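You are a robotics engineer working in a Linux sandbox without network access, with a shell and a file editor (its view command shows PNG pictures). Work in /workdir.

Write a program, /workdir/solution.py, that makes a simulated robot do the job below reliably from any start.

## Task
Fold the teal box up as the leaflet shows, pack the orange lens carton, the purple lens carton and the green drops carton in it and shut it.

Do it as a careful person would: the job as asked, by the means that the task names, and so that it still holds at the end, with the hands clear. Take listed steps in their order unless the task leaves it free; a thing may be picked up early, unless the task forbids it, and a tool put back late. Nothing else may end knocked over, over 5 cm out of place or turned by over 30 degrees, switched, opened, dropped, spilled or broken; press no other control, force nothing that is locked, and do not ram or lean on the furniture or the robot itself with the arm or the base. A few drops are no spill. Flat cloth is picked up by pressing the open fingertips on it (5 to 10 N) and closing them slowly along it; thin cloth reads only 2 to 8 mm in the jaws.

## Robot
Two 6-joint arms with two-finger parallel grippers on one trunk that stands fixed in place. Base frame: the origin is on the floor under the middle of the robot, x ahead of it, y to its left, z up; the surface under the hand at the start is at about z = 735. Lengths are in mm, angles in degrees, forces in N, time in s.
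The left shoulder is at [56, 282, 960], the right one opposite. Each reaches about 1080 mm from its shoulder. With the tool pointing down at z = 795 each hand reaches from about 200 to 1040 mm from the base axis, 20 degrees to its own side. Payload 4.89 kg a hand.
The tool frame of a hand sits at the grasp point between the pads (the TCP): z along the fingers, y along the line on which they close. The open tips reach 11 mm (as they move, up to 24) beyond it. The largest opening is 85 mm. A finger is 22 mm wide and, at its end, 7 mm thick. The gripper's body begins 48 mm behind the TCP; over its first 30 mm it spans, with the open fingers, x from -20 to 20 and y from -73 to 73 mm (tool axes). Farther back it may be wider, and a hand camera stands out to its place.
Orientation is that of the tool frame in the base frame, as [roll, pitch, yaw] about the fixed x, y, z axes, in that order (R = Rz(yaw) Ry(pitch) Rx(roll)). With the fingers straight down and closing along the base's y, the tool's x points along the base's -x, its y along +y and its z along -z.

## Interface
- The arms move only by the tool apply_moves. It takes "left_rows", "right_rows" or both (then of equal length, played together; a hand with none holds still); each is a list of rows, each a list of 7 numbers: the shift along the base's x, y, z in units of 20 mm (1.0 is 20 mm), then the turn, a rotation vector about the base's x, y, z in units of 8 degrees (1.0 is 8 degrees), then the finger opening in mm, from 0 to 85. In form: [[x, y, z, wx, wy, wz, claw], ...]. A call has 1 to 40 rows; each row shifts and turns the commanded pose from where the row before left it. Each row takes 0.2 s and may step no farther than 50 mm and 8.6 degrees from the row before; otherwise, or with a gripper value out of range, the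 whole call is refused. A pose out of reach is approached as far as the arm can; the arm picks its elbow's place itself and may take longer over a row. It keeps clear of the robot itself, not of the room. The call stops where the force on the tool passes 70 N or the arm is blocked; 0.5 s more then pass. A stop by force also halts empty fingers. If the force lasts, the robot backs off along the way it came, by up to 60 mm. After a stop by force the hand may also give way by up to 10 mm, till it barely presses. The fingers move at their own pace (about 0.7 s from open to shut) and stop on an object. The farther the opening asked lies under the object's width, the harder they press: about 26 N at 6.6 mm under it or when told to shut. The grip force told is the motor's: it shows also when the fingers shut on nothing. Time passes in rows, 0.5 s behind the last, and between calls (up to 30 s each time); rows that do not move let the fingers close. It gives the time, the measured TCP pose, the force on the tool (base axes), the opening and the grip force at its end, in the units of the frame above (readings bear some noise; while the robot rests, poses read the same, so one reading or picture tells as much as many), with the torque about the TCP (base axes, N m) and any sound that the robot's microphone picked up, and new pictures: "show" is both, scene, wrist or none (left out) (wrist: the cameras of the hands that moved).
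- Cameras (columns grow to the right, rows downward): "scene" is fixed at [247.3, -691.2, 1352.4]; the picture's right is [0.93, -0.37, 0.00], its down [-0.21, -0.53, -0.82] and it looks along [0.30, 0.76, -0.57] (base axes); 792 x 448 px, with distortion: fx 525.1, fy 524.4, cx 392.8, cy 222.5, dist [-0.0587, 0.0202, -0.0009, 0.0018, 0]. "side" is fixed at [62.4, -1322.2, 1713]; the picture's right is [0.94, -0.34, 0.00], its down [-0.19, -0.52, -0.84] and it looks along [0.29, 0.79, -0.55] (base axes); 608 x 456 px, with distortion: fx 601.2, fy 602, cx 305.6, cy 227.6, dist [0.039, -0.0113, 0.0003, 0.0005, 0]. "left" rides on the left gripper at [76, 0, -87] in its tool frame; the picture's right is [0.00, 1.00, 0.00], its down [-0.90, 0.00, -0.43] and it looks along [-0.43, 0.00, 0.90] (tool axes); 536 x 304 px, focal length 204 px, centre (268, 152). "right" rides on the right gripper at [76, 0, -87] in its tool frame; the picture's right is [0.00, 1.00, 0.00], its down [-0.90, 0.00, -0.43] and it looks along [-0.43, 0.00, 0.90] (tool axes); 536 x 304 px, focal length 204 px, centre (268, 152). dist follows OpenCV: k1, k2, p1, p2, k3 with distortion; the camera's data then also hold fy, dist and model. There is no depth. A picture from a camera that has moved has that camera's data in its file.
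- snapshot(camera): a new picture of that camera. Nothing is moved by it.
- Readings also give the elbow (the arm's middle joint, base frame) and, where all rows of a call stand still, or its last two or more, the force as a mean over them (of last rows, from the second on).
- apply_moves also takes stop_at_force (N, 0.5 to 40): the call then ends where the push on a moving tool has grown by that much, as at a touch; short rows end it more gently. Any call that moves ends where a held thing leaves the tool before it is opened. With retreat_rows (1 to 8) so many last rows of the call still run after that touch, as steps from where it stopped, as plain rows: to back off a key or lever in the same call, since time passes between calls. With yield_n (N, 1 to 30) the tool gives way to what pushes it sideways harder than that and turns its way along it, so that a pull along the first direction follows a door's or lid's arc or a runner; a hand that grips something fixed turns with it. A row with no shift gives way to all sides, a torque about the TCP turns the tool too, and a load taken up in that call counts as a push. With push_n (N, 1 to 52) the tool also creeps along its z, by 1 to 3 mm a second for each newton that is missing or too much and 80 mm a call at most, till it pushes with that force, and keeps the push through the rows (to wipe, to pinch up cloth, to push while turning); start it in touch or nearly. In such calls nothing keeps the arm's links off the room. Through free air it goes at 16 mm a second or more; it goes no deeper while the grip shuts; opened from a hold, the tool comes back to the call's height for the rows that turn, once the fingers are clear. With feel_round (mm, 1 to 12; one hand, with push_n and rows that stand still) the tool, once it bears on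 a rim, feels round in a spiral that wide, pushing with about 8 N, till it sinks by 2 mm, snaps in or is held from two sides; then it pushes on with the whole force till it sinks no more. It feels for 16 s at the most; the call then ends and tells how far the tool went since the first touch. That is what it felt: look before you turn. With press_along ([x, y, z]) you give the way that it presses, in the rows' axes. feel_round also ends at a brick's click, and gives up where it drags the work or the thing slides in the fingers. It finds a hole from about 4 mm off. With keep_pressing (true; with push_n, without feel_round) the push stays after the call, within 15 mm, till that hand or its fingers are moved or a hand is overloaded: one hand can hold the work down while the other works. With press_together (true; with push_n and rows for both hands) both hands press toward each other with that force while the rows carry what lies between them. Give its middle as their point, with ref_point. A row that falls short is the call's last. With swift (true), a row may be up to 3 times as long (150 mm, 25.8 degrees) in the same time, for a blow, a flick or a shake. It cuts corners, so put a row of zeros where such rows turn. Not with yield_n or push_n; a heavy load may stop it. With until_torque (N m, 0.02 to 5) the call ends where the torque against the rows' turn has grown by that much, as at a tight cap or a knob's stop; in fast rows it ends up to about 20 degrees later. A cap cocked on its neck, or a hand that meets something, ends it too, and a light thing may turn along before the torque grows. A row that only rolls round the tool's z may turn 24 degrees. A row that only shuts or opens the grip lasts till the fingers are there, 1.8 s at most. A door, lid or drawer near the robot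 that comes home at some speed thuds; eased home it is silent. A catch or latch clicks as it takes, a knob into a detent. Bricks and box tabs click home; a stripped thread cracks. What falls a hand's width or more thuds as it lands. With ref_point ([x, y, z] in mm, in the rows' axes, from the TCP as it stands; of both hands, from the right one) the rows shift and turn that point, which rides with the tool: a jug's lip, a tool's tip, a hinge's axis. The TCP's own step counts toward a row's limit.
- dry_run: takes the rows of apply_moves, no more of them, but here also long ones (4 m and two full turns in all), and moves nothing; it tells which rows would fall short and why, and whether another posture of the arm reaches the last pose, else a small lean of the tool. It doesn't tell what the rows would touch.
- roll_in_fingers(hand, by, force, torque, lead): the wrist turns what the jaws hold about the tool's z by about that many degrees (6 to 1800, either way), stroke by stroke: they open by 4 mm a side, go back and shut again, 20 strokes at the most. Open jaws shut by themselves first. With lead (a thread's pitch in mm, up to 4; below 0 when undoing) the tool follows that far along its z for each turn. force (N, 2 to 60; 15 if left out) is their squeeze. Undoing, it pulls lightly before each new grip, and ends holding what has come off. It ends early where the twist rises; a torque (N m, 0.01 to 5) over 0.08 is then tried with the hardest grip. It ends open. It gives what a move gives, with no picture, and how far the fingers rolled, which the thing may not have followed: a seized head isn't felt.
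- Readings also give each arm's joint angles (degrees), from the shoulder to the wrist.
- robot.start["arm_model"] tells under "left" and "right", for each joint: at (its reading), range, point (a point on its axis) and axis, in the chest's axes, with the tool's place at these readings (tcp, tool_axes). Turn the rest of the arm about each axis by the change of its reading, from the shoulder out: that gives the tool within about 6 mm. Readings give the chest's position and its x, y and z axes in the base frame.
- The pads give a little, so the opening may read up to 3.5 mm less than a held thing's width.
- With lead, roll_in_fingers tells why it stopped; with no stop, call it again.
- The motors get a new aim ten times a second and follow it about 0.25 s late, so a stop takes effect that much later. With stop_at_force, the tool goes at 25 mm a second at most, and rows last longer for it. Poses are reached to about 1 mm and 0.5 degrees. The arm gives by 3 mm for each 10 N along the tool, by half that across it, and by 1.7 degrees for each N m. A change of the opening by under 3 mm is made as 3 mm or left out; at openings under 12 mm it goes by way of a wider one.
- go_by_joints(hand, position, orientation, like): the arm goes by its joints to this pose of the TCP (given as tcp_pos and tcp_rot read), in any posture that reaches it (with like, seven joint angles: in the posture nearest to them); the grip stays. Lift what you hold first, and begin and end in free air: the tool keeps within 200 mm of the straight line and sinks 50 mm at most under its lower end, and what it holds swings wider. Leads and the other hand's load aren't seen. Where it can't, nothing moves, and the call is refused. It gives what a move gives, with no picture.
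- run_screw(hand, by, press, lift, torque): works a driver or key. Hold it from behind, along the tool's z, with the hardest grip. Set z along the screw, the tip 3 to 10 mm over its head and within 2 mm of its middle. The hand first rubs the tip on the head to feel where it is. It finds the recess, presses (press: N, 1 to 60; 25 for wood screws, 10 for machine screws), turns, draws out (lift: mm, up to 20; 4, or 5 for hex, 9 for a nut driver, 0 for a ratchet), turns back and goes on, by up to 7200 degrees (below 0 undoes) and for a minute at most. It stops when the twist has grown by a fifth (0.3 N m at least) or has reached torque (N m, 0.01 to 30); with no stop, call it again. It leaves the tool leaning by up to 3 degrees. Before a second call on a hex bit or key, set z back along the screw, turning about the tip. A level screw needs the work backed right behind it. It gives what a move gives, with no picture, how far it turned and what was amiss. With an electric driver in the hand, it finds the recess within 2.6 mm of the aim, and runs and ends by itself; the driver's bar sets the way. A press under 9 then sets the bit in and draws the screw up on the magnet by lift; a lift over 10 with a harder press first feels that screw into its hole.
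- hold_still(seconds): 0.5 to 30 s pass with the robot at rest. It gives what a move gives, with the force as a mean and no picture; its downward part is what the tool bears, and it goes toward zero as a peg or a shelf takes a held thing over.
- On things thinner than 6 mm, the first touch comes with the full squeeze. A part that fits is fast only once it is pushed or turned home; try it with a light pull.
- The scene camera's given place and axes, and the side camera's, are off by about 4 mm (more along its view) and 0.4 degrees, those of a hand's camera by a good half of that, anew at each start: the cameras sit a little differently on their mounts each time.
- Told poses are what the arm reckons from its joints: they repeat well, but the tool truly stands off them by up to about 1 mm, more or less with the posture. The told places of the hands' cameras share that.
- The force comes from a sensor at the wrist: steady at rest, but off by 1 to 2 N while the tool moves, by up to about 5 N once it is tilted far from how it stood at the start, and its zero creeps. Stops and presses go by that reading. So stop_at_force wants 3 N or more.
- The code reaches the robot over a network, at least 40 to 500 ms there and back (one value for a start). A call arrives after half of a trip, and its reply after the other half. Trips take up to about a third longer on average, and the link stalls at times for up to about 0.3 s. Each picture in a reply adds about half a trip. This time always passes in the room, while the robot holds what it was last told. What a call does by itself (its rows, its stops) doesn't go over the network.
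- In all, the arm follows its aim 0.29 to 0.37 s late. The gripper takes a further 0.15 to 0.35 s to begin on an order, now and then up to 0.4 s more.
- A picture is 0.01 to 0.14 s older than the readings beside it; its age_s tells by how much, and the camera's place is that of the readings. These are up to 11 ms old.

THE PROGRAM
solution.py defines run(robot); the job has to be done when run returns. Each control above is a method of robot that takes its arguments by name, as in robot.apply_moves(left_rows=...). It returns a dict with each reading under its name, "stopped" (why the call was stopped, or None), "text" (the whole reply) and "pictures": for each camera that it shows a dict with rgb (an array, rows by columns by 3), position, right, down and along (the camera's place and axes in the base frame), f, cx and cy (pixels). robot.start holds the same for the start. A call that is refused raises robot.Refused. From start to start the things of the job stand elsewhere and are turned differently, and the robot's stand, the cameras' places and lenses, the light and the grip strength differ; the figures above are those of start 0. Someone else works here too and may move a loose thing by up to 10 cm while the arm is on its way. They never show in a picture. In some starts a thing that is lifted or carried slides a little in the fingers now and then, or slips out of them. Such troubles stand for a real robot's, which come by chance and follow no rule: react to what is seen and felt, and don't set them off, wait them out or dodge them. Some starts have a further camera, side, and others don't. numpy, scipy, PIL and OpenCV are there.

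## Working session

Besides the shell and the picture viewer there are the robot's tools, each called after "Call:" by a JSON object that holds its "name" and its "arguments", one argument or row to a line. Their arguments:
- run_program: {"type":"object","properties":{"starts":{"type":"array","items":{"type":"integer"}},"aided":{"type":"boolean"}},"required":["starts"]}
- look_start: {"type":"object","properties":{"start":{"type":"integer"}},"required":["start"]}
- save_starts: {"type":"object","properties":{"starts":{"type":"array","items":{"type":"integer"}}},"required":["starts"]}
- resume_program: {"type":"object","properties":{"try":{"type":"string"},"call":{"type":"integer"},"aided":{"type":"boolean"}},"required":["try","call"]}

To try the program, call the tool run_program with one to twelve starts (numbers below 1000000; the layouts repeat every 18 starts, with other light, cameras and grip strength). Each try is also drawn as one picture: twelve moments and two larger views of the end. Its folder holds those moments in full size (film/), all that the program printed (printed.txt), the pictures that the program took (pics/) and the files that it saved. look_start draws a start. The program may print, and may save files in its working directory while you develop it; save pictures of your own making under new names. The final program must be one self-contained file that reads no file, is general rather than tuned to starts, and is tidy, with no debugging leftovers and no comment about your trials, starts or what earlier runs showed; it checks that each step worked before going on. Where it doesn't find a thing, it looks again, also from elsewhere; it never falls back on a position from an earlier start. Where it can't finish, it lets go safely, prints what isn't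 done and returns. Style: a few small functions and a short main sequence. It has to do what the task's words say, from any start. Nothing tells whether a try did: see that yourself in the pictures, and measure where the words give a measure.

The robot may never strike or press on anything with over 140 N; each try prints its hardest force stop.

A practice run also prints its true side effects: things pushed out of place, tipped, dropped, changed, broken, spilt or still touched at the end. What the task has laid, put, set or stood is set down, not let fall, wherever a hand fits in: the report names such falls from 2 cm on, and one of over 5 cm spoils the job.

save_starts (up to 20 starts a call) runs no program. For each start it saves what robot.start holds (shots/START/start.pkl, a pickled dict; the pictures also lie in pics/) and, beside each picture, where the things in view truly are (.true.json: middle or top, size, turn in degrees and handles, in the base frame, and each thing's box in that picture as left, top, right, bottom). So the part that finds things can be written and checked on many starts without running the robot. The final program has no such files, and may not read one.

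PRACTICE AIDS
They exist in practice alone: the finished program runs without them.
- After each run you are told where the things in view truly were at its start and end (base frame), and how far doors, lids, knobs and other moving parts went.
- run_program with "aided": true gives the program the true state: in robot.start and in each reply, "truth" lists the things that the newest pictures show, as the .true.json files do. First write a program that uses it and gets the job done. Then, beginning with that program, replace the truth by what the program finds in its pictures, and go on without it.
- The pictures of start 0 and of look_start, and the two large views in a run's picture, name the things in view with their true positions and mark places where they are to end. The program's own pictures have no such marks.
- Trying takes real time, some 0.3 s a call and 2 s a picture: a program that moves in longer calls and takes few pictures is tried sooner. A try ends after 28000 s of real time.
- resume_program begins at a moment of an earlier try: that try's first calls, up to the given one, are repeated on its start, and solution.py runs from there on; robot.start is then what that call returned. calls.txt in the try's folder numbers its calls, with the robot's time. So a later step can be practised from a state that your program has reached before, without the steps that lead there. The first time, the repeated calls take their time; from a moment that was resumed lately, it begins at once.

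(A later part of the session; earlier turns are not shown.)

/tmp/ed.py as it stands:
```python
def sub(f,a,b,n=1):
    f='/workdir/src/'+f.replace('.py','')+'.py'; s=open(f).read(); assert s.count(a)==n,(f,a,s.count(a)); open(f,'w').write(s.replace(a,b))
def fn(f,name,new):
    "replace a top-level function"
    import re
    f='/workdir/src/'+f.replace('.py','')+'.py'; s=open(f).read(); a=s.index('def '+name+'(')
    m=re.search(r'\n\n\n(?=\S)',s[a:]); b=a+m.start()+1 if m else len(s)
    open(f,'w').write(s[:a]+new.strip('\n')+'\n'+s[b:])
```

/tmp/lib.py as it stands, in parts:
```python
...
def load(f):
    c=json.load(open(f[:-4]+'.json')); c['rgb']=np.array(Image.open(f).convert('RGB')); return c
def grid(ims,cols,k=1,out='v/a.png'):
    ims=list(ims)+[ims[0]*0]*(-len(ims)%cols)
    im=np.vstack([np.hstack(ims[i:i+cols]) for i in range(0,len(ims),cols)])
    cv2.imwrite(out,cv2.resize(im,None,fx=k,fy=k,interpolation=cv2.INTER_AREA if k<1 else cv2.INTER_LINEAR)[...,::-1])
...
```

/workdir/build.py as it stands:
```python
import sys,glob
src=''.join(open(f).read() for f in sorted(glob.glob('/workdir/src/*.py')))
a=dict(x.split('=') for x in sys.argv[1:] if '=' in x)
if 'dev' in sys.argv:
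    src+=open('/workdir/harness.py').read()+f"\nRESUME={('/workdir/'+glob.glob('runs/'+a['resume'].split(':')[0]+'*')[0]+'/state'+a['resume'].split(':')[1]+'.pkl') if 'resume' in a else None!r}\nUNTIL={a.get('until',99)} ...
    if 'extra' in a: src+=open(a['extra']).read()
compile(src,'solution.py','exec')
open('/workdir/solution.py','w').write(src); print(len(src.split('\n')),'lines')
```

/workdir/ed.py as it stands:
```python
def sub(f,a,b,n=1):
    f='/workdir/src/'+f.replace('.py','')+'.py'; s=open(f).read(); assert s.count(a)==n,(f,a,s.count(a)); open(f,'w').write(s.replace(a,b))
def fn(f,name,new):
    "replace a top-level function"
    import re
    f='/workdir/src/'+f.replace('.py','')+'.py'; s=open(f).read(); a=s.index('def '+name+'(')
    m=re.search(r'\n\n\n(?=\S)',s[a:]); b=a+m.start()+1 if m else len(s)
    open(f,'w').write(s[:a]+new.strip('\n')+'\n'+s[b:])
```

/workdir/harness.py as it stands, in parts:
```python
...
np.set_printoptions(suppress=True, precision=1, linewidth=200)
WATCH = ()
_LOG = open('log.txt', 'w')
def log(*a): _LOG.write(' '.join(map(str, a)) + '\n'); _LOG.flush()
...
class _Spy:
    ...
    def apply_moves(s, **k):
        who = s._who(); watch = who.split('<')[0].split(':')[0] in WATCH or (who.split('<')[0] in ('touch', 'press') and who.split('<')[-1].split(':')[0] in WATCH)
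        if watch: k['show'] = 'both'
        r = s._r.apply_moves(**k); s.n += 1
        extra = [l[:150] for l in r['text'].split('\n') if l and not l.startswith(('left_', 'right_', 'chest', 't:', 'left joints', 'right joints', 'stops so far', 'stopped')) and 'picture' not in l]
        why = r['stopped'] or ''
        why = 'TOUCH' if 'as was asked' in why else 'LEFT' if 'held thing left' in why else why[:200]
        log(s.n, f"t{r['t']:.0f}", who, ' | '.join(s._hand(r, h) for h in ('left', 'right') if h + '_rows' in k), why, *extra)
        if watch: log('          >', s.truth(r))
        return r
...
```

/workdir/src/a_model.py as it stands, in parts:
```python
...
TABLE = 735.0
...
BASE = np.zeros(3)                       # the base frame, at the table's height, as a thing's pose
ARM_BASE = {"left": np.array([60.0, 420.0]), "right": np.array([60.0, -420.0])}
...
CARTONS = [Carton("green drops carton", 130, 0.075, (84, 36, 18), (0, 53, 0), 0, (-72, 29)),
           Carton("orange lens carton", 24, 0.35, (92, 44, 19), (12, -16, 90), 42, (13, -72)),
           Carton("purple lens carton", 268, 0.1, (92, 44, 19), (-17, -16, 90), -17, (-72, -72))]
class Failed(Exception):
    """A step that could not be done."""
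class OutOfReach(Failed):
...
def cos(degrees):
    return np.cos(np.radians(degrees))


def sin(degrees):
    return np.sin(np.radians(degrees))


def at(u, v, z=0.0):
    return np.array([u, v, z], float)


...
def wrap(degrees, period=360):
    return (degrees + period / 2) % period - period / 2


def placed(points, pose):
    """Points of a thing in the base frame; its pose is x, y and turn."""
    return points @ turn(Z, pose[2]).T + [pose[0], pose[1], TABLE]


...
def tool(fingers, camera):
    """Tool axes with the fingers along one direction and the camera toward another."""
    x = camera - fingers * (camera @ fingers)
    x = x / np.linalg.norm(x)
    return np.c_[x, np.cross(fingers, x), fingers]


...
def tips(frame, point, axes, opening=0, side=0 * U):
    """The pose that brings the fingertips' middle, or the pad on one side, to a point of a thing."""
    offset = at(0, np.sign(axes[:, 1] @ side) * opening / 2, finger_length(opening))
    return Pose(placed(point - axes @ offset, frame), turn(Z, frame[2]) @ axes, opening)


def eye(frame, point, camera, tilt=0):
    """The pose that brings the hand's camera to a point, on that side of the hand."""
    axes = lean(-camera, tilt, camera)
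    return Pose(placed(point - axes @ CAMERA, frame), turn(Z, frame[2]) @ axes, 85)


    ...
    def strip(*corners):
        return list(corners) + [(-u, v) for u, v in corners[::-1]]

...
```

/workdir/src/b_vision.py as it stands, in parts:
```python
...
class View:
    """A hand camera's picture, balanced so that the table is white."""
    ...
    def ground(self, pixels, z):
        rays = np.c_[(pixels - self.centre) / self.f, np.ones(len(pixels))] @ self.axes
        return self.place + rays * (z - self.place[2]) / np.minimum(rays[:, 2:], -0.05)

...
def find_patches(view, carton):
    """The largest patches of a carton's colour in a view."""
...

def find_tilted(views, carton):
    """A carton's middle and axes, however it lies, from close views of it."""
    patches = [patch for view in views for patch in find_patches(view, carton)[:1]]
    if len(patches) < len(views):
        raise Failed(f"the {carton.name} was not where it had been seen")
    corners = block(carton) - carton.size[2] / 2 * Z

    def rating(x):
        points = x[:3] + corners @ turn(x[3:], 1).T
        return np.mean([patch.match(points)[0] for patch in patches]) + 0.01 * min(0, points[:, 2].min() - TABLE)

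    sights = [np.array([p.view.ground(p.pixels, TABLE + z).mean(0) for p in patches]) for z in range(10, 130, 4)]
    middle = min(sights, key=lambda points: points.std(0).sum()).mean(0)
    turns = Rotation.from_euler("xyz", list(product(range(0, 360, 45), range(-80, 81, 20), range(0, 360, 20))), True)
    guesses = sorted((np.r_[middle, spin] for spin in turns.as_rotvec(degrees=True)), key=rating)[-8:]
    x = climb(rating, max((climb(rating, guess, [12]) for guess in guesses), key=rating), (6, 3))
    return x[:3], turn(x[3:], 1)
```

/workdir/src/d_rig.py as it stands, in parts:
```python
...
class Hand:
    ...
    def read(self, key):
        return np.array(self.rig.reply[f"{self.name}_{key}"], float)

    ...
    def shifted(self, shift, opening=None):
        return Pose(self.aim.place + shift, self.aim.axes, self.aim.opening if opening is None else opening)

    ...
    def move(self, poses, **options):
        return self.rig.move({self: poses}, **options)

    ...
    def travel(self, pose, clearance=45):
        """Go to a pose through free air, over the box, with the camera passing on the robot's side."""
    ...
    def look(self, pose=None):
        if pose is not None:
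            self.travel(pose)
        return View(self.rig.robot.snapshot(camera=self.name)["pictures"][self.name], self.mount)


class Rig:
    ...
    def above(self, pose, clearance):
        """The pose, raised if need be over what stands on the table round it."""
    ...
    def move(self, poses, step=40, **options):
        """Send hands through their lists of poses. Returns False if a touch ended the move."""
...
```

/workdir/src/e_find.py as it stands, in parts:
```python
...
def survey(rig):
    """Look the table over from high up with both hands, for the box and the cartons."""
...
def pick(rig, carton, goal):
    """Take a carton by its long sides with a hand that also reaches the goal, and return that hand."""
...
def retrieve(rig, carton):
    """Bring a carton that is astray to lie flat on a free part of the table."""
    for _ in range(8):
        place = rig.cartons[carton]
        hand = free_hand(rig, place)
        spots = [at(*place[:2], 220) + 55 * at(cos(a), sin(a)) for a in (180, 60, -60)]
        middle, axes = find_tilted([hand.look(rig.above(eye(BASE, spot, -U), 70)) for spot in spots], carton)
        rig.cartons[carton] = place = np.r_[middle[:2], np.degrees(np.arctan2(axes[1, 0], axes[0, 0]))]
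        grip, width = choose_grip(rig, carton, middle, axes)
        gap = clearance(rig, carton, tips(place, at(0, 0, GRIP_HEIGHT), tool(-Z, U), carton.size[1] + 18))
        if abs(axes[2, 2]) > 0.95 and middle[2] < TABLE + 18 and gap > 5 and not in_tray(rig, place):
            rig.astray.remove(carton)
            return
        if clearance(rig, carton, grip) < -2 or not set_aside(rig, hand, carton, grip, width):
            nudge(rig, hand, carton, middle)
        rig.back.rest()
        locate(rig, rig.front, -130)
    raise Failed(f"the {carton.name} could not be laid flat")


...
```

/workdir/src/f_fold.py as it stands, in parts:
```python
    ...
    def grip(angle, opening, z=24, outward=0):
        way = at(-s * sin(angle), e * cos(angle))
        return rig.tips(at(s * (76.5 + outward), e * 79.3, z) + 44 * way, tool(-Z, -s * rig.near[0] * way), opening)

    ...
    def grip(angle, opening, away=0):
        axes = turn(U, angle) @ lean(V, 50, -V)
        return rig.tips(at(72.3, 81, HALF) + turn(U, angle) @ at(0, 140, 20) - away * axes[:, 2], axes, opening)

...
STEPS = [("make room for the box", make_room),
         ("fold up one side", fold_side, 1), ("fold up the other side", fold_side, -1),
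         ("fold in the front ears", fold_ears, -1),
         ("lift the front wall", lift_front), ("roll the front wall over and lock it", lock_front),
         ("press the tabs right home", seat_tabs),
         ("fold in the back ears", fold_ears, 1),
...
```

Call:
{"name": "resume_program", "arguments": {
  "try": "047_start24",
  "call": 268,
  "aided": true
}}

```text
start 24: the program ran to its end; ended at 3019 s after 839 calls; force stops 0; side effects: none; picture: runs/048_start24/film.png
truly, at the start (base frame, mm): teal box middle [502.0, 185.0, 736.0], turned -27.0 degrees; orange lens carton middle [509.0, -169.0, 744.0], turned -154.0 degrees; teal box inside top [503.0, 187.0, 738.0], turned -27.0 degrees; purple lens carton middle [323.0, -148.0, 744.0], turned 112.0 degrees; green drops carton middle [618.0, -68.0, 744.0], turned -14.0 degrees; teal box back wall middle [551.0, 282.0, 736.0], turned to -0.0 degrees (shut 90.0, open 0.0); teal box lid middle [598.0, 373.0, 736.0], turned to 0.0 degrees (shut 90.0, open 0.0); teal box right back ear middle [643.0, 234.0, 736.0], turned to 0.0 degrees (shut 90.0, open 0.0); teal box left back ear middle [459.0, 328.0, 736.0], turned to 0.0 degrees (shut 90.0, open 0.0); teal box right lid wing middle [682.0, 334.0, 736.0], turned to 0.0 degrees (shut 90.0, open 0.0); teal box left lid wing middle [517.0, 419.0, 736.0], turned to 0.0 degrees (shut 90.0, open 0.0); teal box right side middle [594.0, 138.0, 736.0], turned to -0.0 degrees (shut 90.0, open 0.0); teal box left side middle [410.0, 232.0, 736.0], turned to -0.0 degrees (shut 90.0, open 0.0); teal box lid flap middle [643.0, 461.0, 736.0], turned to 0.0 degrees (shut 90.0, open 0.0); teal box front wall middle [453.0, 89.0, 736.0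], turned to -0.0 degrees (shut 90.0, open 0.0); teal box right front ear middle [545.0, 43.0, 736.0], turned to -0.0 degrees (shut 90.0, open 0.0)
truly, at the end (base frame, mm): teal box middle [493.0, 68.0, 736.0], turned -1.0 degrees; orange lens carton middle [501.0, -392.0, 744.0], turned -90.0 degrees; teal box inside top [493.0, 69.0, 738.0], turned -1.0 degrees; purple lens carton middle [390.0, -442.0, 744.0], turned -90.0 degrees; green drops carton middle [499.0, 50.0, 747.0], turned -1.0 degrees; teal box lid flap middle [496.0, 326.0, 866.0], turned to 55.1 degrees (shut 90.0, open 0.0); teal box left lid wing middle [425.0, 253.0, 824.0], turned to 94.2 degrees (shut 90.0, open 0.0); teal box lid middle [495.0, 259.0, 805.0], turned to -1.3 degrees (shut 90.0, open 0.0); teal box right lid wing middle [567.0, 251.0, 824.0], turned to 90.3 degrees (shut 90.0, open 0.0); teal box back wall middle [494.0, 172.0, 751.0], turned to 32.5 degrees (shut 90.0, open 0.0); teal box left back ear middle [446.0, 147.0, 763.0], turned to 87.9 degrees (shut 90.0, open 0.0)
truly, parts that move: teal box back wall turns from 90 (shut) to 0 (open) degrees: -0 at the start, -1 to 87.6 on the way, 32.5 at the end; teal box lid turns from 90 (shut) to 0 (open) degrees: 0 at the start, -1.3 to 0.6 on the way, -1.3 at the end; teal box right back ear turns from 90 (shut) to 0 (open) degrees: 0 at the start, -25.5 to 150.7 on the way, 87.5 at the end; teal box left back ear turns from 90 (shut) to 0 (open) degrees: 0 at the start, -20.2 to 151.4 on the way, 87.9 at the end; teal box right lid wing turns from 90 (shut) to 0 (open) degrees: 0 at the start, 0 to 158.2 on the way, 90.3 at the end; teal box left lid wing turns from 90 (shut) to 0 (open) degrees: 0 at the start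, 0 to 160.4 on the way, 94.2 at the end; teal box right side turns from 90 (shut) to 0 (open) degrees: -0 at the start, -0 to 145.6 on the way, 89.3 at the end; teal box left side turns from 90 (shut) to 0 (open) degrees: -0 at the start, -0 to 143.6 on the way, 89.3 at the end
Could not pack the cartons: the green drops carton slipped
Could not pack the cartons: it is out of reach
Could not pack the cartons: it is out of reach
Could not pack the cartons: it is out of reach
Could not pack the cartons: the green drops carton slipped
Could not pack the cartons: the green drops carton slipped
Could not pack the cartons: the green drops carton could not be laid flat
Could not pack the cartons: the green drops carton could not be laid flat
Could not pack the cartons: the green drops carton could not be laid flat
Could not pack the cartons: the green drops carton could not be laid flat
Not done: pack the cartons
```

```bash
cd /workdir; cat > rb.sh <<'E'
# compact log of packing and retrieving
sed -E 's/ (LBE|RBE|LFE|RFE|LS|RS|FW|IW|WT|LLW|RLW|LF)=[0-9]+//g; s/ [op]\[[0-9-]+, [0-9-]+, 744\]-?[0-9]+( |$)/ /g; s/ [op]\[[0-9-]+, [0-9-]+, 744\]-?[0-9]+( |$)/ /g; s/\.0([],  ])/\1/g; s/  +/ /g; s/^([0-9]+) t[0-9]+/\1/' $1/log.txt | grep -v "travel<\|lift_off<\|withdraw\|survey:\|fit_box\|pick:\|carry:\|carton [gop] " | awk '/SNAP|^ >/{k=$0; sub(/^[0-9]* SNAP [a-z]*|^ >/,"",k); sub(/BW=[0-9]*/,"",k); if(k==last) next; last=k} {print}' | cut -c1-${2:-150}
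E
bash rb.sh runs/048_start24 | head -120
```

```text
===== 12 pack the cartons state 268
271 SNAP right [488, -23, 736] 0 BW=39 g[755, -177, 744]91
 still_to_pack ['g', 'o', 'p'] 2.7s
### DROP green drops carton 0 -100 90
284 SNAP right [488, -23, 736] 0 BW=39 g[487, -129, 774]-90^53
### Could not pack the cartons: the green drops carton slipped
294 SNAP left [488, -23, 736] 0 g[487, -129, 774]-90^53
298 SNAP right [488, -23, 736] 0 BW=39 g[487, -129, 774]-90^53
 find_tilted [ 487.1 -127.9 774.2] yaw -91 tilt 126 pitch -54 7.6s
 choose_grip [ 487.2 -127.9 790.9] fingers [ -0.3 0. -100. ] w36 clear 10.2 0.1s
304 set_aside:796 r[ -5.2 -104.8 75. ] F[ 0.1 -0.9 0.1] g46.1 e0.5 
305 touch<set_aside:797 r[ -4.8 -104.6 34.9] F[ 0.2 -0.3 -0.1] g46.1 e0.7 
306 grip<set_aside:798 r[ -4.8 -104.6 33.5] F[ 0.3 -0.2 -0.1] g35.6/20 e0.7 
 choose_parking [ 755. -175. 90.] 0.0s
307 set_aside:804 r[ -5. -104.7 103.8] F[-0.2 0.3 -0.5] g35.6/20 e0.8 
 > [489, -22, 736] 0 BW=38 g[488, -129, 844]-90^53
309 touch<set_aside:806 r[ 260.9 -157.7 33. ] F[-0.2 0.5 -0.5] g35.3/20 e28.5 TOUCH
 > [489, -22, 736] 0 BW=38 g[756, -174, 774]0^52
310 grip<set_aside:807 r[ 260.8 -157.7 34.8] F[-0.8 -0.2 0.2] g48.4 e0.1 
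311 set_aside:808 r[ 260. -157.6 104.5] F[-0. -0.6 0.4] g48.4 e0.4 
 > [489, -22, 736] 0 BW=38 g[735, -174, 744]0
320 SNAP right [489, -22, 736] 0 g[735, -174, 744]0
 find_tilted [849.2 -67. 869.7] yaw 158 tilt 47 pitch 43 8.1s
 choose_grip [849.8 -62.8 885.8] fingers [ -3.3 -25.2 -96.7] w36 clear 297.9 0.2s
### Could not pack the cartons: it is out of reach
329 SNAP left [489, -22, 736] 0 BW=38 g[735, -174, 744]0
332 SNAP left [489, -22, 736] 0 g[735, -174, 744]0
336 SNAP right [489, -22, 736] 0 BW=38 g[735, -174, 744]0
338 SNAP right [489, -22, 736] 0 g[735, -174, 744]0
 find_tilted [ 787.5 -130.9 888.2] yaw 180 tilt 54 pitch -8 7.1s
 choose_grip [ 788.7 -120.5 902.7] fingers [ -6.4 -58.3 -81. ] w18 clear 222.3 0.2s
342 set_aside:796 r[297.3 -97. 180.8] F[-0.7 1.4 -0.8] g27.5 e0.5 
 > [489, -22, 736] 0 BW=38 g[735, -174, 744]0
343 touch<set_aside:797 r[ 294.6 -119.9 148.6] F[-1.2 0.4 0.2] g27.5 e0.9 
344 grip<set_aside:798 r[ 294.6 -120.1 148.4] F[-1. 0.6 -0.3] g11.5 e0.9 
345 grip<set_aside:800 r[ 294.6 -119.8 148.9] F[-0.8 0.5 -0.2] g27.5 e0.9 
347 touch<nudge:820 r[ 294.1 -116.4 8.9] F[-0.4 0. 0. ] g0.0/33 e0.9 
348 nudge:821 r[ 326.2 -129.3 0.2] F[-4. 1.1 6. ] g0.0/33 e7.9 
356 SNAP right [489, -22, 736] 0 g[735, -174, 744]0
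 find_tilted [870. -57.3 823.3] yaw -49 tilt 85 pitch 52 10.4s
 choose_grip [871.3 -56.4 841.1] fingers [ -7.5 -5.1 -99.6] w18 clear 296.5 0.3s
### Could not pack the cartons: it is out of reach
367 SNAP left [489, -22, 736] 0 BW=38 g[735, -174, 744]0
370 SNAP left [489, -22, 736] 0 g[735, -174, 744]0
374 SNAP right [489, -22, 736] 0 BW=38 g[735, -174, 744]0
376 SNAP right [489, -22, 736] 0 g[735, -174, 744]0
 find_tilted [805.3 -99.5 919.5] yaw -153 tilt 67 pitch -67 10.3s
 choose_grip [ 805.7 -100.1 936.1] fingers [ -2.5 3.8 -99.9] w36 clear 372.5 0.1s
380 set_aside:796 r[314.2 -86.8 219.7] F[-0.2 -0.4 0. ] g45.5 e0.3 
381 touch<set_aside:797 r[313.3 -84.7 179.7] F[-1.1 0.3 0.3] g45.5 e0.6 
 > [489, -22, 736] 0 BW=38 g[735, -174, 744]0
382 grip<set_aside:798 r[313.3 -84.6 177.8] F[-0.4 0.1 0.6] g29.5 e0.6 
383 grip<set_aside:800 r[313.3 -84.7 179.8] F[-0.8 -0.1 0.4] g45.5 e0.6 
385 touch<nudge:820 r[313.6 -84.4 8.8] F[ 0.2 -0.1 -0.1] g0.0/21 e1.5 
386 nudge:821 r[346.1 -92.9 0.3] F[-4.5 0.9 5.9] g0.0/22 e7.9 
### Could not pack the cartons: it is out of reach
404 SNAP left [489, -22, 736] 0 g[735, -174, 744]0
408 SNAP right [489, -22, 736] 0 BW=38 g[735, -174, 744]0
410 SNAP right [489, -22, 736] 0 g[735, -174, 744]0
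 find_tilted [ 734.8 -165.7 754.9] yaw -179 tilt 107 pitch 0 6.7s
 choose_grip [ 734.7 -160.5 772. ] fingers [ 0.4 -29.5 -95.5] w18 clear 144.5 0.1s
414 set_aside:796 r[ 240.6 -139.6 52.3] F[-1.3 0.6 -0.2] g28.4 e0.7 
 > [489, -22, 736] 0 BW=38 g[735, -174, 744]0
415 touch<set_aside:797 r[ 240.5 -152. 14.3] F[0.4 0.3 0.5] g28.4 e0.9 
416 grip<set_aside:798 r[ 240.5 -151.7 15.6] F[-0.7 0.6 3.1] g12.4 e1.5 
417 grip<set_aside:800 r[ 239.6 -151.6 14. ] F[-0.7 0.1 -0.2] g28.4 e1.1 
419 touch<nudge:820 r[ 241.1 -149.1 18.1] F[-1. 0.2 0.5] g0.0/30 e10.1 TOUCH
 > [489, -22, 736] 0 BW=38 g[735, -181, 744]0
420 nudge:821 r[ 270.5 -167.6 18.2] F[-1.7 1.9 5.1] g0.0/30 e0.4 
 > [489, -22, 736] 0 BW=38 g[765, -199, 744]0
428 SNAP right [489, -22, 736] 0 g[765, -199, 744]0
 find_tilted [ 765.5 -198. 744.9] yaw 180 tilt 179 pitch 0 8.8s
 choose_grip [ 765.5 -198.2 762.1] fingers [ 0. 1.5 -100. ] w36 clear 181 0.1s
433 SNAP right [489, -22, 736] 0 BW=38 g[765, -199, 744]0
 still_to_pack ['g', 'o', 'p'] 2.2s
### DROP green drops carton 0 -90 0
446 SNAP right 
### Could not pack the cartons: the green drops carton slipped
 find_tilted [ 488. -146.5 745.3] yaw 180 tilt 177 pitch 0 6.7s
 choose_grip [ 488. -147.5 763.2] fingers [ 0. 5.3 -99.9] w36 clear -9.5 0.2s
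466 touch<nudge:820 r[ -5.6 -124.1 18.3] F[-0.2 -0.6 1.2] g0.0/30 e10.3 TOUCH
 > [489, -22, 736] 0 BW=38 g[487, -148, 744]0^180
467 nudge:821 r[ -6.6 -158.8 18. ] F[0.6 2. 5.1] g0.0/31 e0.7 
 > [489, -22, 736] 0 BW=38 g[487, -182, 744]0^180
470 SNAP right 
 find_tilted [ 487.8 -181.1 744.7] yaw -0 tilt 179 pitch 0 4.1s
 choose_grip [ 487.8 -181.4 762.2] fingers [ 0. 1.9 -100. ] w36 clear 23.1 0.1s
 still_to_pack ['g', 'o', 'p'] 2.1s
### DROP green drops carton 10 -64 0
493 SNAP right [489, -22, 736] 0 BW=38 g[496, -74, 756]0^90
### Could not pack the cartons: the green drops carton slipped
503 SNAP left [489, -22, 736] 0 g[496, -74, 756]0^90
507 SNAP right [489, -22, 736] 0 BW=38 g[496, -74, 756]0^90
 find_tilted [496.4 -69.9 757.7] yaw 180 tilt 77 pitch -0 8.3s
 choose_grip [496.4 -73.9 775.1] fingers [ 0. 22.6 -97.4] w18 clear -18 0.2s
513 touch<nudge:820 r[ 4.9 -46.5 39.1] F[ 0.7 -0.7 0.5] g0.0/31 e31.1 TOUCH
514 nudge:821 r[ 2.6 -11.8 24. ] F[-0.1 -0.3 0. ] g0.0/31 e15.1 
 > [488, -29, 736] 0 BW=37 g[495, -54, 747]0
 find_tilted [494.2 -43.9 755.1] yaw 180 tilt 66 pitch 0 5.2s
 choose_grip [494.2 -51.1 771.5] fingers [ 0.1 40. -91.7] w18 clear -3.4 0.1s
526 touch<nudge:820 r[ 7.1 -15. 21.2] F[0.1 0.4 1.8] g0.0/31 e13.2 TOUCH
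527 nudge:821 r[ 1.1 19.8 3.1] F[-1.1 -1.3 5.3] g0.0/31 e18.1 
 > [488, -25, 736] 0 BW=37 g[495, -50, 747]0
 find_tilted [494.4 -41.4 754.1] yaw -1 tilt 98 pitch -0 4.3s
 choose_grip [494.4 -43.9 771.8] fingers [ 0.2 13.8 -99. ] w18 clear 8.9 0.1s
539 set_aside:796 r[ 6.9 -20.5 53.1] F[ 0.6 -0.7 0.3] g28.1 e0.2 
540 touch<set_aside:797 r[ 7.1 -16.3 23.7] F[-0.6 -1.2 2.4] g28.1 e10.2 TOUCH
541 grip<set_aside:798 r[ 7.1 -16.1 23.1] F[-0.7 -0.7 -0.2] g12.1 e0.1 
542 grip<set_aside:800 r[ 7. -16.3 23.9] F[-0.9 -0.6 0.4] g28.1 e0.2 
544 touch<nudge:820 r[ 6.7 -15.6 21.1] F[ 0.1 -0.1 0.7] g0.0/31 e13.1 TOUCH
 > [488, -26, 736] 0 BW=36 g[495, -50, 747]0
545 nudge:821 r[ 1. 19. 3.6] F[-0.6 -0.1 0.8] g0.0/32 e17.5 
 > [488, -23, 736] 0 BW=36 g[495, -48, 747]0
 find_tilted [494.2 -39.3 754.2] yaw -1 tilt 99 pitch 0 6.6s
 choose_grip [494.2 -42. 771.9] fingers [ 0.2 15.2 -98.8] w18 clear 8 0.2s
557 set_aside:796 r[ 6.6 -21. 52.2] F[-0.4 -0.7 0.1] g28.1 e1.2 
558 touch<set_aside:797 r[ 6.8 -16.2 24. ] F[-0.7 -0.5 0.5] g28.4 e10.3 TOUCH
559 grip<set_aside:798 r[ 6.8 -16.1 23.4] F[-0.9 -0.7 0.1] g12.1 e0 
560 grip<set_aside:800 r[ 6.7 -16. 24. ] F[-0.8 -0.8 1.3] g28.1 e0.1 
562 touch<nudge:820 r[ 6.5 -15.9 21. ] F[-0.4 0.1 1.7] g0.0/31 e13 TOUCH
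```

```bash
cd /workdir; cat > /tmp/t8.py <<'E'
exec(open('/tmp/lib.py').read())
def trios(d):
    files=sorted(f for f in glob.glob(d+'/pics/*.png')); L=open(d+'/log.txt').read().split('\n')
    import os
    # pictures taken by snapshots: match by order using calls
    out=[];k=[]
    for l in L:
        if ' SNAP ' in l: k.append(l)
        if 'find_tilted' in l: out.append(k[-3:])
    return out,files
T,files=trios('runs/048_start24'); print(len(T),len(files),files[:12],[t[0].split()[0] for t in T])
E
python3 /tmp/t8.py; grep -c "SNAP" runs/048_start24/log.txt;  grep -c "     >" runs/048_start24/log.txt; ls runs/048_start24/pics/*.png | sed 's/.*\///; s/.png//' | tr '\n' ' ' | cut -c1-1500
```

```text
41 496 ['runs/048_start24/pics/1000_right.png', 'runs/048_start24/pics/1000_scene.png', 'runs/048_start24/pics/1003_right.png', 'runs/048_start24/pics/1010_left.png', 'runs/048_start24/pics/1011_right.png', 'runs/048_start24/pics/1013_left.png', 'runs/048_start24/pics/1014_right.png', 'runs/048_start24/pics/1017_right.png', 'runs/048_start24/pics/1019_right.png', 'runs/048_start24/pics/1021_right.png', 'runs/048_start24/pics/1023_right.png', 'runs/048_start24/pics/1023_scene.png'] ['298', '318', '336', '354', '374', '408', '426', '460', '473', '507', '520', '533', '551', '569', '587', '605', '623', '652', '670', '688', '706', '724', '742', '760', '778', '807', '825', '843', '861', '879', '897', '915', '933', '962', '980', '998', '1016', '1034', '1052', '1070', '1088']
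209
143
1000_right 1000_scene 1003_right 1010_left 1011_right 1013_left 1014_right 1017_right 1019_right 1021_right 1023_right 1023_scene 1024_right 1024_scene 1028_right 1028_scene 1029_right 1029_scene 1032_right 1035_right 1037_right 1039_right 1041_right 1041_scene 1042_right 1042_scene 1046_right 1046_scene 1047_right 1047_scene 1050_right 1053_right 1055_right 1057_right 1059_right 1059_scene 1060_right 1060_scene 1064_right 1064_scene 1065_right 1065_scene 1068_right 1071_right 1073_right 1075_right 1077_right 1077_scene 1078_right 1078_scene 1082_right 1082_scene 1083_right 1083_scene 1086_right 1089_right 1091_right 1093_right 1095_right 1095_scene 1096_right 1096_scene 1100_right 1100_scene 1101_right 1101_scene 1104_right 1107_right 1109_right 1111_right 1113_right 1113_scene 1114_right 1114_scene 1118_right 1118_scene 1119_right 1119_scene 1122_right 1125_right 1127_right 1129_right 1131_right 1131_scene 1132_right 1132_scene 1136_right 1136_scene 1137_right 1137_scene 1140_right 1143_right 1145_right 1147_right 1149_right 1149_scene 1150_right 1150_scene 1154_right 1154_scene 1155_right 1155_scene 1158_right 315_right 318_right 320_right 324_right 332_right 339_left 340_right 342_left 343_right 347_right 349_right 351_right 353_right 353_scene 354_right 354_scene 356_right 356_scene 358_right 358_scene 360_right 360_scene 364_right 367_right 369_right 371_right 378_left 379_right 382_left 383_right 386_right 388_right 390_right 393_right 393_scene 394_right 394_scene 398
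```

```bash
cd /workdir; cat >> /tmp/lib.py <<'E'
def trios(d,state):
    "for each find_tilted: files, truth, box"
    import os
    F=sorted(glob.glob(d+'/pics/*.png'),key=lambda f:int(f.split('/')[-1].split('_')[0]))
    F=[f for f in F if 'scene' not in f and '/000_' not in f and not os.path.exists(re.sub('(left|right).png','scene.png',f))]
    S=pickle.load(open(state,'rb')); out=[];k=[];n=0;T={};box=None;name='g'
    for l in open(d+'/log.txt'):
        if ' SNAP ' in l and 'SNAP scene' not in l: k.append(F[n]); n+=1
        if ' SNAP ' in l or l.strip().startswith('>'):
            for m in re.findall(r' ([opg])\[(-?\d+), (-?\d+), (\d+)\](-?\d+)(?:\^(\d+))?',l): T[m[0]]=np.array([int(x or 0) for x in m[1:]])
        m=re.search(r'DROP (\w)',l)
        if m: name=m[1]
        if 'find_tilted' in l: out.append(dict(files=k[-3:],truth=T[name],carton=[c for c in CARTONS if c.name[0]==name][0],views=[View(load(f),S['hands']['left' if 'left' in f else 'right'][0]) for f in k[-3:]]))
    return out
E
cat > /tmp/t8.py <<'E'
exec(open('/tmp/lib.py').read())
T=trios('runs/048_start24','runs/047_start24/state268.pkl'); print([(i,list(map(int,t['truth']))) for i,t in enumerate(T)][:16])
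ims=[]
for i in (0,1,7,9,10):
    for v in T[i]['views']:
        c=T[i]['carton']; shown = np.clip(v.chroma / c.chroma - 0.5, 0, 1) * (abs(wrap(v.hue - c.hue)) < 22)
        im=np.uint8(np.clip(v.rgb*170,0,255)); im[...,0]=np.where(shown>.5,255,im[...,0]); ims.append(im[:250,60:-60])
grid(ims,3,1.15)
E
python3 /tmp/t8.py
```

```text
[(0, [487, -129, 774, -90, 53]), (1, [735, -174, 744, 0, 0]), (2, [735, -174, 744, 0, 0]), (3, [735, -174, 744, 0, 0]), (4, [735, -174, 744, 0, 0]), (5, [735, -174, 744, 0, 0]), (6, [765, -199, 744, 0, 0]), (7, [765, -199, 744, 0, 0]), (8, [487, -182, 744, 0, 180]), (9, [496, -74, 756, 0, 90]), (10, [495, -54, 747, 0, 0]), (11, [495, -50, 747, 0, 0]), (12, [495, -48, 747, 0, 0]), (13, [495, -45, 747, 0, 0]), (14, [495, -43, 747, 0, 0]), (15, [496, -39, 747, 0, 0])]
```

View /workdir/v/a.png

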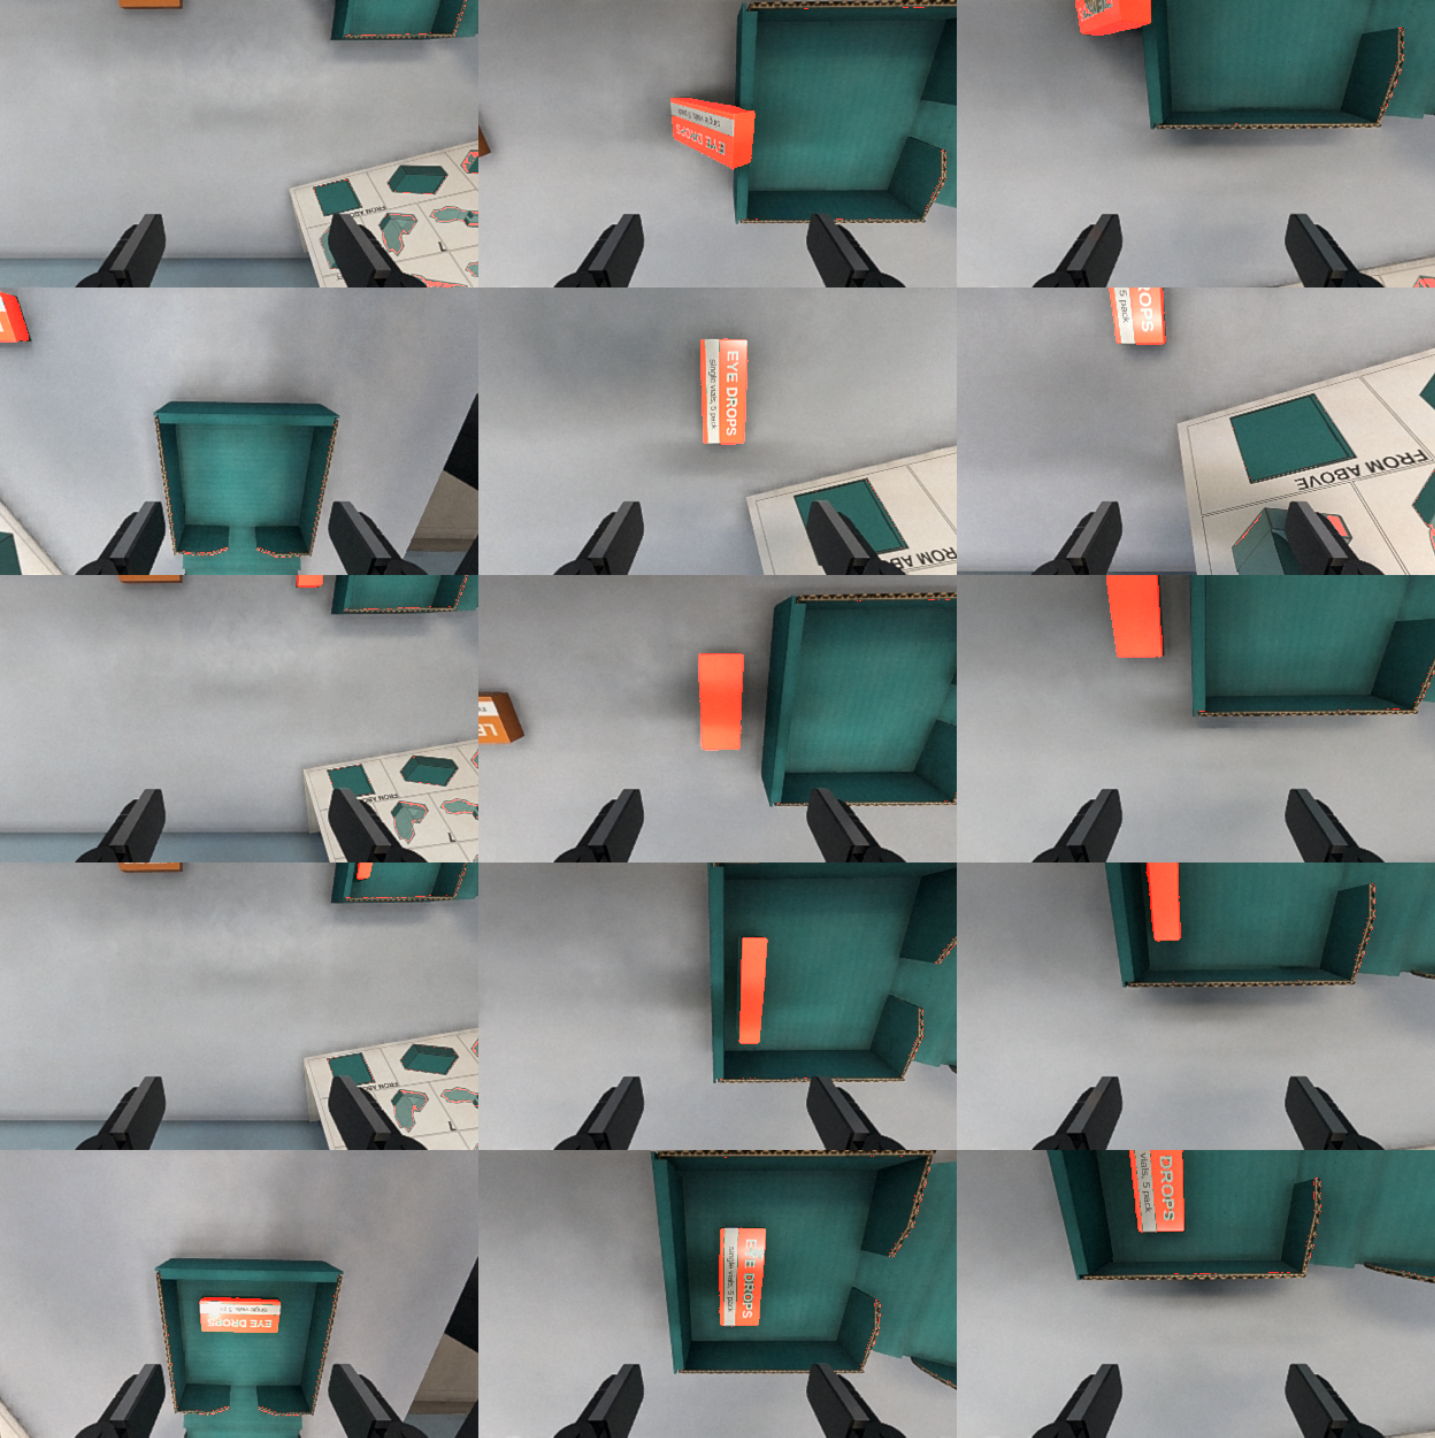

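```bash
cd /workdir; python3 - <<'E'
exec(open('/workdir/ed.py').read())
sub('e_find','''        spots = [at(*place[:2], 220) + 55 * at(cos(a), sin(a)) for a in (180, 60, -60)]
        middle, axes = find_tilted([hand.look(rig.above(eye(BASE, spot, -U), 70)) for spot in spots], carton)
''','''        eyes = [eye(BASE, at(place[0] + x, place[1] + y, 220), -U, 15) for x, y in ((-25, -60), (20, 0), (-25, 60))]
        middle, axes = find_tilted([hand.look(rig.above(pose, 55)) for pose in eyes], carton, place)
''')
sub('b_vision','''def find_tilted(views, carton):
    """A carton's middle and axes, however it lies, from close views of it."""
    patches = [patch for view in views for patch in find_patches(view, carton)[:1]]
    if len(patches) < len(views):
        raise Failed(f"the {carton.name} was not where it had been seen")
''','''def find_tilted(views, carton, pose):
    """A carton's middle and axes, however it lies, from close views of its rough pose."""
    def size(patch):
        return (np.linalg.norm(patch.view.ground(patch.pixels, TABLE + 25)[:, :2] - pose[:2], axis=1) < 80).sum()

    patches = [max(patches, key=size) for view in views if (patches := find_patches(view, carton))]
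    patches = [patch for patch in patches if size(patch) > 250]
    if len(patches) < 2:
        raise Failed(f"the {carton.name} was not where it had been seen")
''')
s=open('harness.py').read()
s=s.replace("        r = s._r.apply_moves(**k); s.n += 1\n","        r = s._r.apply_moves(**k); s.n += 1\n        if r['t'] > LIMIT: raise RuntimeError('time limit')\n").replace("WATCH = ()","WATCH = (); LIMIT = 1700").replace("k['show'] = 'both'","k['show'] = 'scene'")
open('harness.py','w').write(s)
s=open('/tmp/lib.py').read()
s=s.replace("not os.path.exists(re.sub('(left|right).png','scene.png',f))]","not os.path.exists(re.sub('(left|right).png','scene.png',f))]\n    F=F[-sum(' SNAP ' in l and 'SNAP scene' not in l for l in open(d+'/log.txt')):]")
open('/tmp/lib.py','w').write(s)
E
cat > dev.py <<'E'

LIMIT = 1080
def scatter(rig):
    for carton, (u, v, yaw) in zip(CARTONS, [(10, -64, 0), (-90, 10, 10), (30, 10, 75)]):
        log('### DROP', carton.name, u, v, yaw)
        spot = np.r_[placed(at(u, v), rig.box)[:2], rig.box[2] + yaw]
        hand = pick(rig, carton, spot)
        axes = tool(-Z, -np.sign(cos(spot[2] + 10 * np.sign(ARM_BASE[hand.name][1]))) * U)
        hand.travel(tips(spot, at(0, 0, 75), axes, carton.size[1] - 4), clearance=18)
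        hand.grip(carton.size[1] + 6); hand.move([hand.shifted(40 * Z)])
    rig.astray.update(CARTONS)
    survey(rig); log(rig.cartons)
STEPS.insert(12, ('scatter', scatter))
_ft = find_tilted
def find_tilted(views, carton, pose): log('### DROP', carton.name); return _ft(views, carton, pose)
WATCH = ('nudge',)
E
python3 build.py dev until=14 resume=047_start24:268 extra=dev.py
```

```text
1324 lines
```

Call:
{"name": "resume_program", "arguments": {
  "try": "047_start24",
  "call": 268,
  "aided": true
}}

```text
start 24: the program ran to its end; ended at 1081 s after 132 calls; force stops 0; side effects: lenses right was dropped, not set down; picture: runs/049_start24/film.png
truly, at the start (base frame, mm): teal box middle [502.0, 185.0, 736.0], turned -27.0 degrees; orange lens carton middle [509.0, -169.0, 744.0], turned -154.0 degrees; teal box inside top [503.0, 187.0, 738.0], turned -27.0 degrees; purple lens carton middle [323.0, -148.0, 744.0], turned 112.0 degrees; green drops carton middle [618.0, -68.0, 744.0], turned -14.0 degrees; teal box back wall middle [551.0, 282.0, 736.0], turned to -0.0 degrees (shut 90.0, open 0.0); teal box lid middle [598.0, 373.0, 736.0], turned to 0.0 degrees (shut 90.0, open 0.0); teal box right back ear middle [643.0, 234.0, 736.0], turned to 0.0 degrees (shut 90.0, open 0.0); teal box left back ear middle [459.0, 328.0, 736.0], turned to 0.0 degrees (shut 90.0, open 0.0); teal box right lid wing middle [682.0, 334.0, 736.0], turned to 0.0 degrees (shut 90.0, open 0.0); teal box left lid wing middle [517.0, 419.0, 736.0], turned to 0.0 degrees (shut 90.0, open 0.0); teal box right side middle [594.0, 138.0, 736.0], turned to -0.0 degrees (shut 90.0, open 0.0); teal box left side middle [410.0, 232.0, 736.0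], turned to -0.0 degrees (shut 90.0, open 0.0); teal box lid flap middle [643.0, 461.0, 736.0], turned to 0.0 degrees (shut 90.0, open 0.0); teal box front wall middle [453.0, 89.0, 736.0], turned to -0.0 degrees (shut 90.0, open 0.0); teal box right front ear middle [545.0, 43.0, 736.0], turned to -0.0 degrees (shut 90.0, open 0.0)
truly, at the end (base frame, mm): teal box middle [463.0, -61.0, 736.0], turned -1.0 degrees; orange lens carton middle [743.0, -174.0, 744.0], turned -180.0 degrees; teal box inside top [464.0, -59.0, 738.0], turned -1.0 degrees; purple lens carton middle [488.0, -53.0, 747.0], turned 71.0 degrees; green drops carton middle [472.0, -112.0, 756.0], turned 173.0 degrees; teal box wall top middle [462.0, -139.0, 789.0], turned to 91.7 degrees (shut 90.0, open 0.0); teal box inner wall middle [462.0, -135.0, 763.0], turned to 87.5 degrees (shut 90.0, open 0.0); teal box front wall middle [462.0, -142.0, 763.0], turned to 89.5 degrees (shut 90.0, open 0.0); teal box right side middle [540.0, -62.0, 763.0], turned to 89.5 degrees (shut 90.0, open 0.0); teal box left side middle [387.0, -59.0, 763.0], turned to 89.4 degrees (shut 90.0, open 0.0); teal box right back ear middle [513.0, 18.0, 763.0], turned to 88.0 degrees (shut 90.0, open 0.0); teal box left back ear middle [418.0, 19.0, 763.0], turned to 88.4 degrees (shut 90.0, open 0.0); teal box back wall middle [466.0, 43.0, 751.0], turned to 33.8 degrees (shut 90.0, open 0.0); teal box right lid wing middle [539.0, 120.0, 827.0], turned to 90.4 degrees (shut 90.0, open 0.0); teal box left lid wing middle [397.0, 123.0, 827.0], turned to 94.3 degrees (shut 90.0, open 0.0); teal box lid middle [467.0, 129.0, 808.0], turned to -0.9 degrees (shut 90.0, open 0.0)
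truly, parts that move: teal box back wall turns from 90 (shut) to 0 (open) degrees: -0 at the start, -0 to 38.7 on the way, 33.8 at the end; teal box lid turns from 90 (shut) to 0 (open) degrees: 0 at the start, -0.9 to 0 on the way, -0.9 at the end; teal box right back ear turns from 90 (shut) to 0 (open) degrees: 0 at the start, 0 to 88.1 on the way, 88 at the end; teal box left back ear turns from 90 (shut) to 0 (open) degrees: 0 at the start, 0 to 88.6 on the way, 88.4 at the end; teal box right lid wing turns from 90 (shut) to 0 (open) degrees: 0 at the start, 0 to 90.5 on the way, 90.4 at the end; teal box left lid wing turns from 90 (shut) to 0 (open) degrees: 0 at the start, 0 to 94.4 on the way, 94.3 at the end; teal box right side turns from 90 (shut) to 0 (open) degrees: -0 at the start, -0 to 89.6 on the way, 89.5 at the end; teal box left side turns from 90 (shut) to 0 (open) degrees: -0 at the start, -0 to 89.4 on the way, 89.4 at the end
EXCEPTION  apply_moves
    if r['t'] > LIMIT: raise RuntimeError('time limit')
                       ^^^^^^^^^^^^^^^^^^^^^^^^^^^^^^^^
RuntimeError: time limit
```

```bash
cd /workdir; bash rb.sh runs/049_start24 190 | grep -v "^ *File\|^    " | head -80
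```

```text
===== 12 scatter state 268
### DROP green drops carton 10 -64 0
271 SNAP right [488, -23, 736] 0 BW=39 g[755, -177, 744]91
276 grip<scatter:1317 r[ 10.2 -64. 75.8] F[-0.3 0.5 0.3] g41.9 e0 
277 scatter:1317 r[ 10.1 -63.9 116. ] F[-0.2 -0.5 0. ] g41.9 e0.2 
### DROP orange lens carton -90 10 10
280 SNAP right [488, -23, 736] 0 g[499, -73, 756]175^90
285 grip<scatter:1317 r[-90.6 9.1 76.5] F[ 0.2 -0.7 0. ] g50 e0 
286 scatter:1317 r[-89.9 9.1 117.2] F[-0.2 0. -0.7] g50 e0.9 
### DROP purple lens carton 30 10 75
289 SNAP right [488, -23, 736] 0 o[384, -15, 776]0^48 g[499, -73, 756]175^90
294 grip<scatter:1317 r[29.7 10.3 76.2] F[ 0.7 0.2 -0.7] g50 e0.1 
295 scatter:1317 r[ 29.5 10.2 116.3] F[-0.1 -0.5 0.1] g50 e0.4 
298 SNAP left [488, -23, 736] 0 BW=38 o[384, -15, 776]0^48 p[518, -12, 747]74 g[499, -73, 756]175^90
{Carton(name='green drops carton', hue=130, chroma=0.075, size=(84, 36, 18), entry=(0, 53, 0), slot=0, least=(-72, 29)): array([507.1, -55.1, 177.5]), Carton(name='orange lens carton', hue=2
===== 13 pack the cartons state 302
### DROP orange lens carton
 find_tilted [384.8 -13.4 775.9] yaw 0 tilt 131 pitch 49 8.3s
 choose_grip [384.8 -13.5 791.5] fingers [ -0. 0.4 -100. ] w44 clear 15.3 0.2s
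311 set_aside:800 r[-103.9 11. 76.8] F[-0.5 -0.5 0.6] g54 e0.5 
312 touch<set_aside:801 r[-104.5 11. 36.7] F[-0. -0.2 -0.2] g53.6 e1 
313 grip<set_aside:802 r[-104.5 11. 35.2] F[-0.3 -0.2 0.7] g43.2/19 e1.1 
 choose_parking [ 755. -175. 90.] 0.0s
314 set_aside:808 r[-104.2 11. 104.1] F[-0.4 0.8 -0.4] g43.2/19 e1.1 
316 touch<set_aside:810 r[ 264.2 -158.2 34.7] F[-0.6 0.3 -0.8] g43.2/19 e30 TOUCH
317 grip<set_aside:811 r[ 263. -158.2 37.2] F[-0.1 -1.2 0. ] g56.3 e1.2 
318 set_aside:812 r[ 263.6 -157. 106.5] F[-0.6 0.2 0.5] g56.3 e0.9 
322 SNAP right [488, -23, 736] 0 BW=38 p[518, -12, 747]74 g[499, -73, 756]175^90
325 SNAP right [488, -23, 736] 0 p[518, -12, 747]74 g[499, -73, 756]175^90
327 SNAP right [488, -23, 736] 0 BW=38 p[518, -12, 747]74 g[499, -73, 756]175^90
### DROP orange lens carton
 find_tilted [ 743.4 -173.3 744.8] yaw 180 tilt 0 pitch -0 6.8s
 choose_grip [ 743.4 -173.1 760.9] fingers [ -0. -0.8 -100. ] w44 clear 158.9 0.1s
### DROP purple lens carton
 find_tilted [508.4 -9.2 758.4] yaw 73 tilt 99 pitch 0 7.4s
 choose_grip [511. -10. 776.] fingers [-14.3 4.3 -98.9] w19 clear 5.4 0.1s
338 set_aside:800 r[25.1 12.7 57.7] F[-0.4 0.3 -0.1] g29.2 e0.5 
339 touch<set_aside:801 r[20.7 13.5 25.1] F[0.3 0.9 0.4] g29.2 e7.2 TOUCH
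340 grip<set_aside:802 r[20.5 13.6 24.4] F[ 0.3 0.7 -0.7] g13.1 e0.1 
341 grip<set_aside:804 r[20.6 13.5 25.2] F[ 0.4 0.2 -0.7] g29.2 e0.1 
343 touch<nudge:824 r[20. 13.5 22.2] F[-0.5 -0.3 0.3] g0.0/30 e14.2 TOUCH
 > [489, -23, 736] 0 BW=38 p[518, -12, 747]74 g[499, -73, 756]175^90
344 nudge:825 r[-7.8 -7. 21.9] F[0.5 2.2 5.5] g0.0/32 e0.7 
 > [483, -33, 736] 0 BW=36 p[510, -23, 747]73 g[493, -84, 756]174^90
347 SNAP right [483, -33, 736] 0 BW=36 p[510, -24, 747]73 g[493, -84, 756]174^90
### DROP purple lens carton
 find_tilted [499.3 -19.5 758.7] yaw -108 tilt 76 pitch -0 6.9s
 choose_grip [503.4 -20.8 776.1] fingers [-22.7 7.3 -97.1] w19 clear 1 0.2s
356 set_aside:800 r[24.7 11.6 57.1] F[-0.1 0.6 -0.3] g29.2 e0.5 
357 touch<set_aside:801 r[18.1 13.7 26.9] F[-0.8 0.8 0.2] g29.2 e9 TOUCH
358 grip<set_aside:802 r[17.9 13.7 26.2] F[-0.4 0.3 -0.9] g13.1 e0.1 
359 grip<set_aside:804 r[17. 13.8 27. ] F[-0.3 0.6 -0.9] g29.2 e1.1 
361 touch<nudge:824 r[17.1 14. 22.4] F[-0.1 -0. 0.9] g0.0/31 e14.4 TOUCH
362 nudge:825 r[-7.9 -6.5 22.1] F[1.2 1.4 6.5] g0.0/31 e1.3 
 > [478, -43, 736] 0 BW=35 p[503, -34, 747]72 g[487, -94, 756]174^90
365 SNAP right [477, -43, 736] 0 BW=35 p[503, -34, 747]72 g[487, -94, 756]174^90
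### DROP purple lens carton
 find_tilted [492.1 -30.4 758.7] yaw -108 tilt 76 pitch -0 6.8s
 choose_grip [490. -50.7 776. ] fingers [-23.2 7.6 -97. ] w19 clear 2.9 0.1s
374 set_aside:800 r[16.5 -8.3 56.9] F[ 0.1 -0.9 0.4] g29.2 e0.5 
375 touch<set_aside:801 r[ 9.4 -6.4 26.9] F[ 0.5 -0.4 0.4] g29.2 e8.7 TOUCH
376 grip<set_aside:802 r[ 9.1 -6.4 26.2] F[ 0. -0.1 -0.7] g13.1 e0.1 
377 grip<set_aside:804 r[ 9.3 -6.3 26.9] F[ 0.4 0. -0.7] g29.2 e0.1 
379 touch<nudge:824 r[14.6 13.5 22.1] F[-0.8 -0.1 0.1] g0.0/32 e14.1 TOUCH
380 nudge:825 r[-8. -7.4 22.1] F[0.8 2.2 4.6] g0.0/31 e0.6 
 > [472, -52, 736] -1 BW=34 p[496, -44, 747]72 g[481, -103, 756]174^90
### DROP purple lens carton
 find_tilted [485.6 -39.7 758.8] yaw -109 tilt 76 pitch -0 6.6s
 choose_grip [486.4 -50.6 776.1] fingers [-22.5 7.6 -97.1] w19 clear 3.7 0.2s
392 set_aside:800 r[19.5 1.3 57.2] F[-0.1 -0.1 0.3] g28.8 e0.7 
393 touch<set_aside:801 r[12.1 3.3 26.8] F[-0.4 0.6 1.2] g28.8 e8.7 TOUCH
394 grip<set_aside:802 r[11.9 3.4 26.2] F[-0.2 0.2 -0.1] g12.8 e0 
395 grip<set_aside:804 r[12.1 3.3 26.8] F[ 0. -0.4 -0.2] g28.8 e0 
397 touch<nudge:824 r[14.6 13.2 22. ] F[-1.1 0.2 0.9] g0.0/31 e14 TOUCH
398 nudge:825 r[-8.5 -8. 22. ] F[1.1 1.1 6.3] g0.0/31 e0.7 
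 > [464, -60, 736] -1 BW=34 p[488, -53, 747]71 g[472, -112, 756]173^90
Traceback (most recent call last):
```

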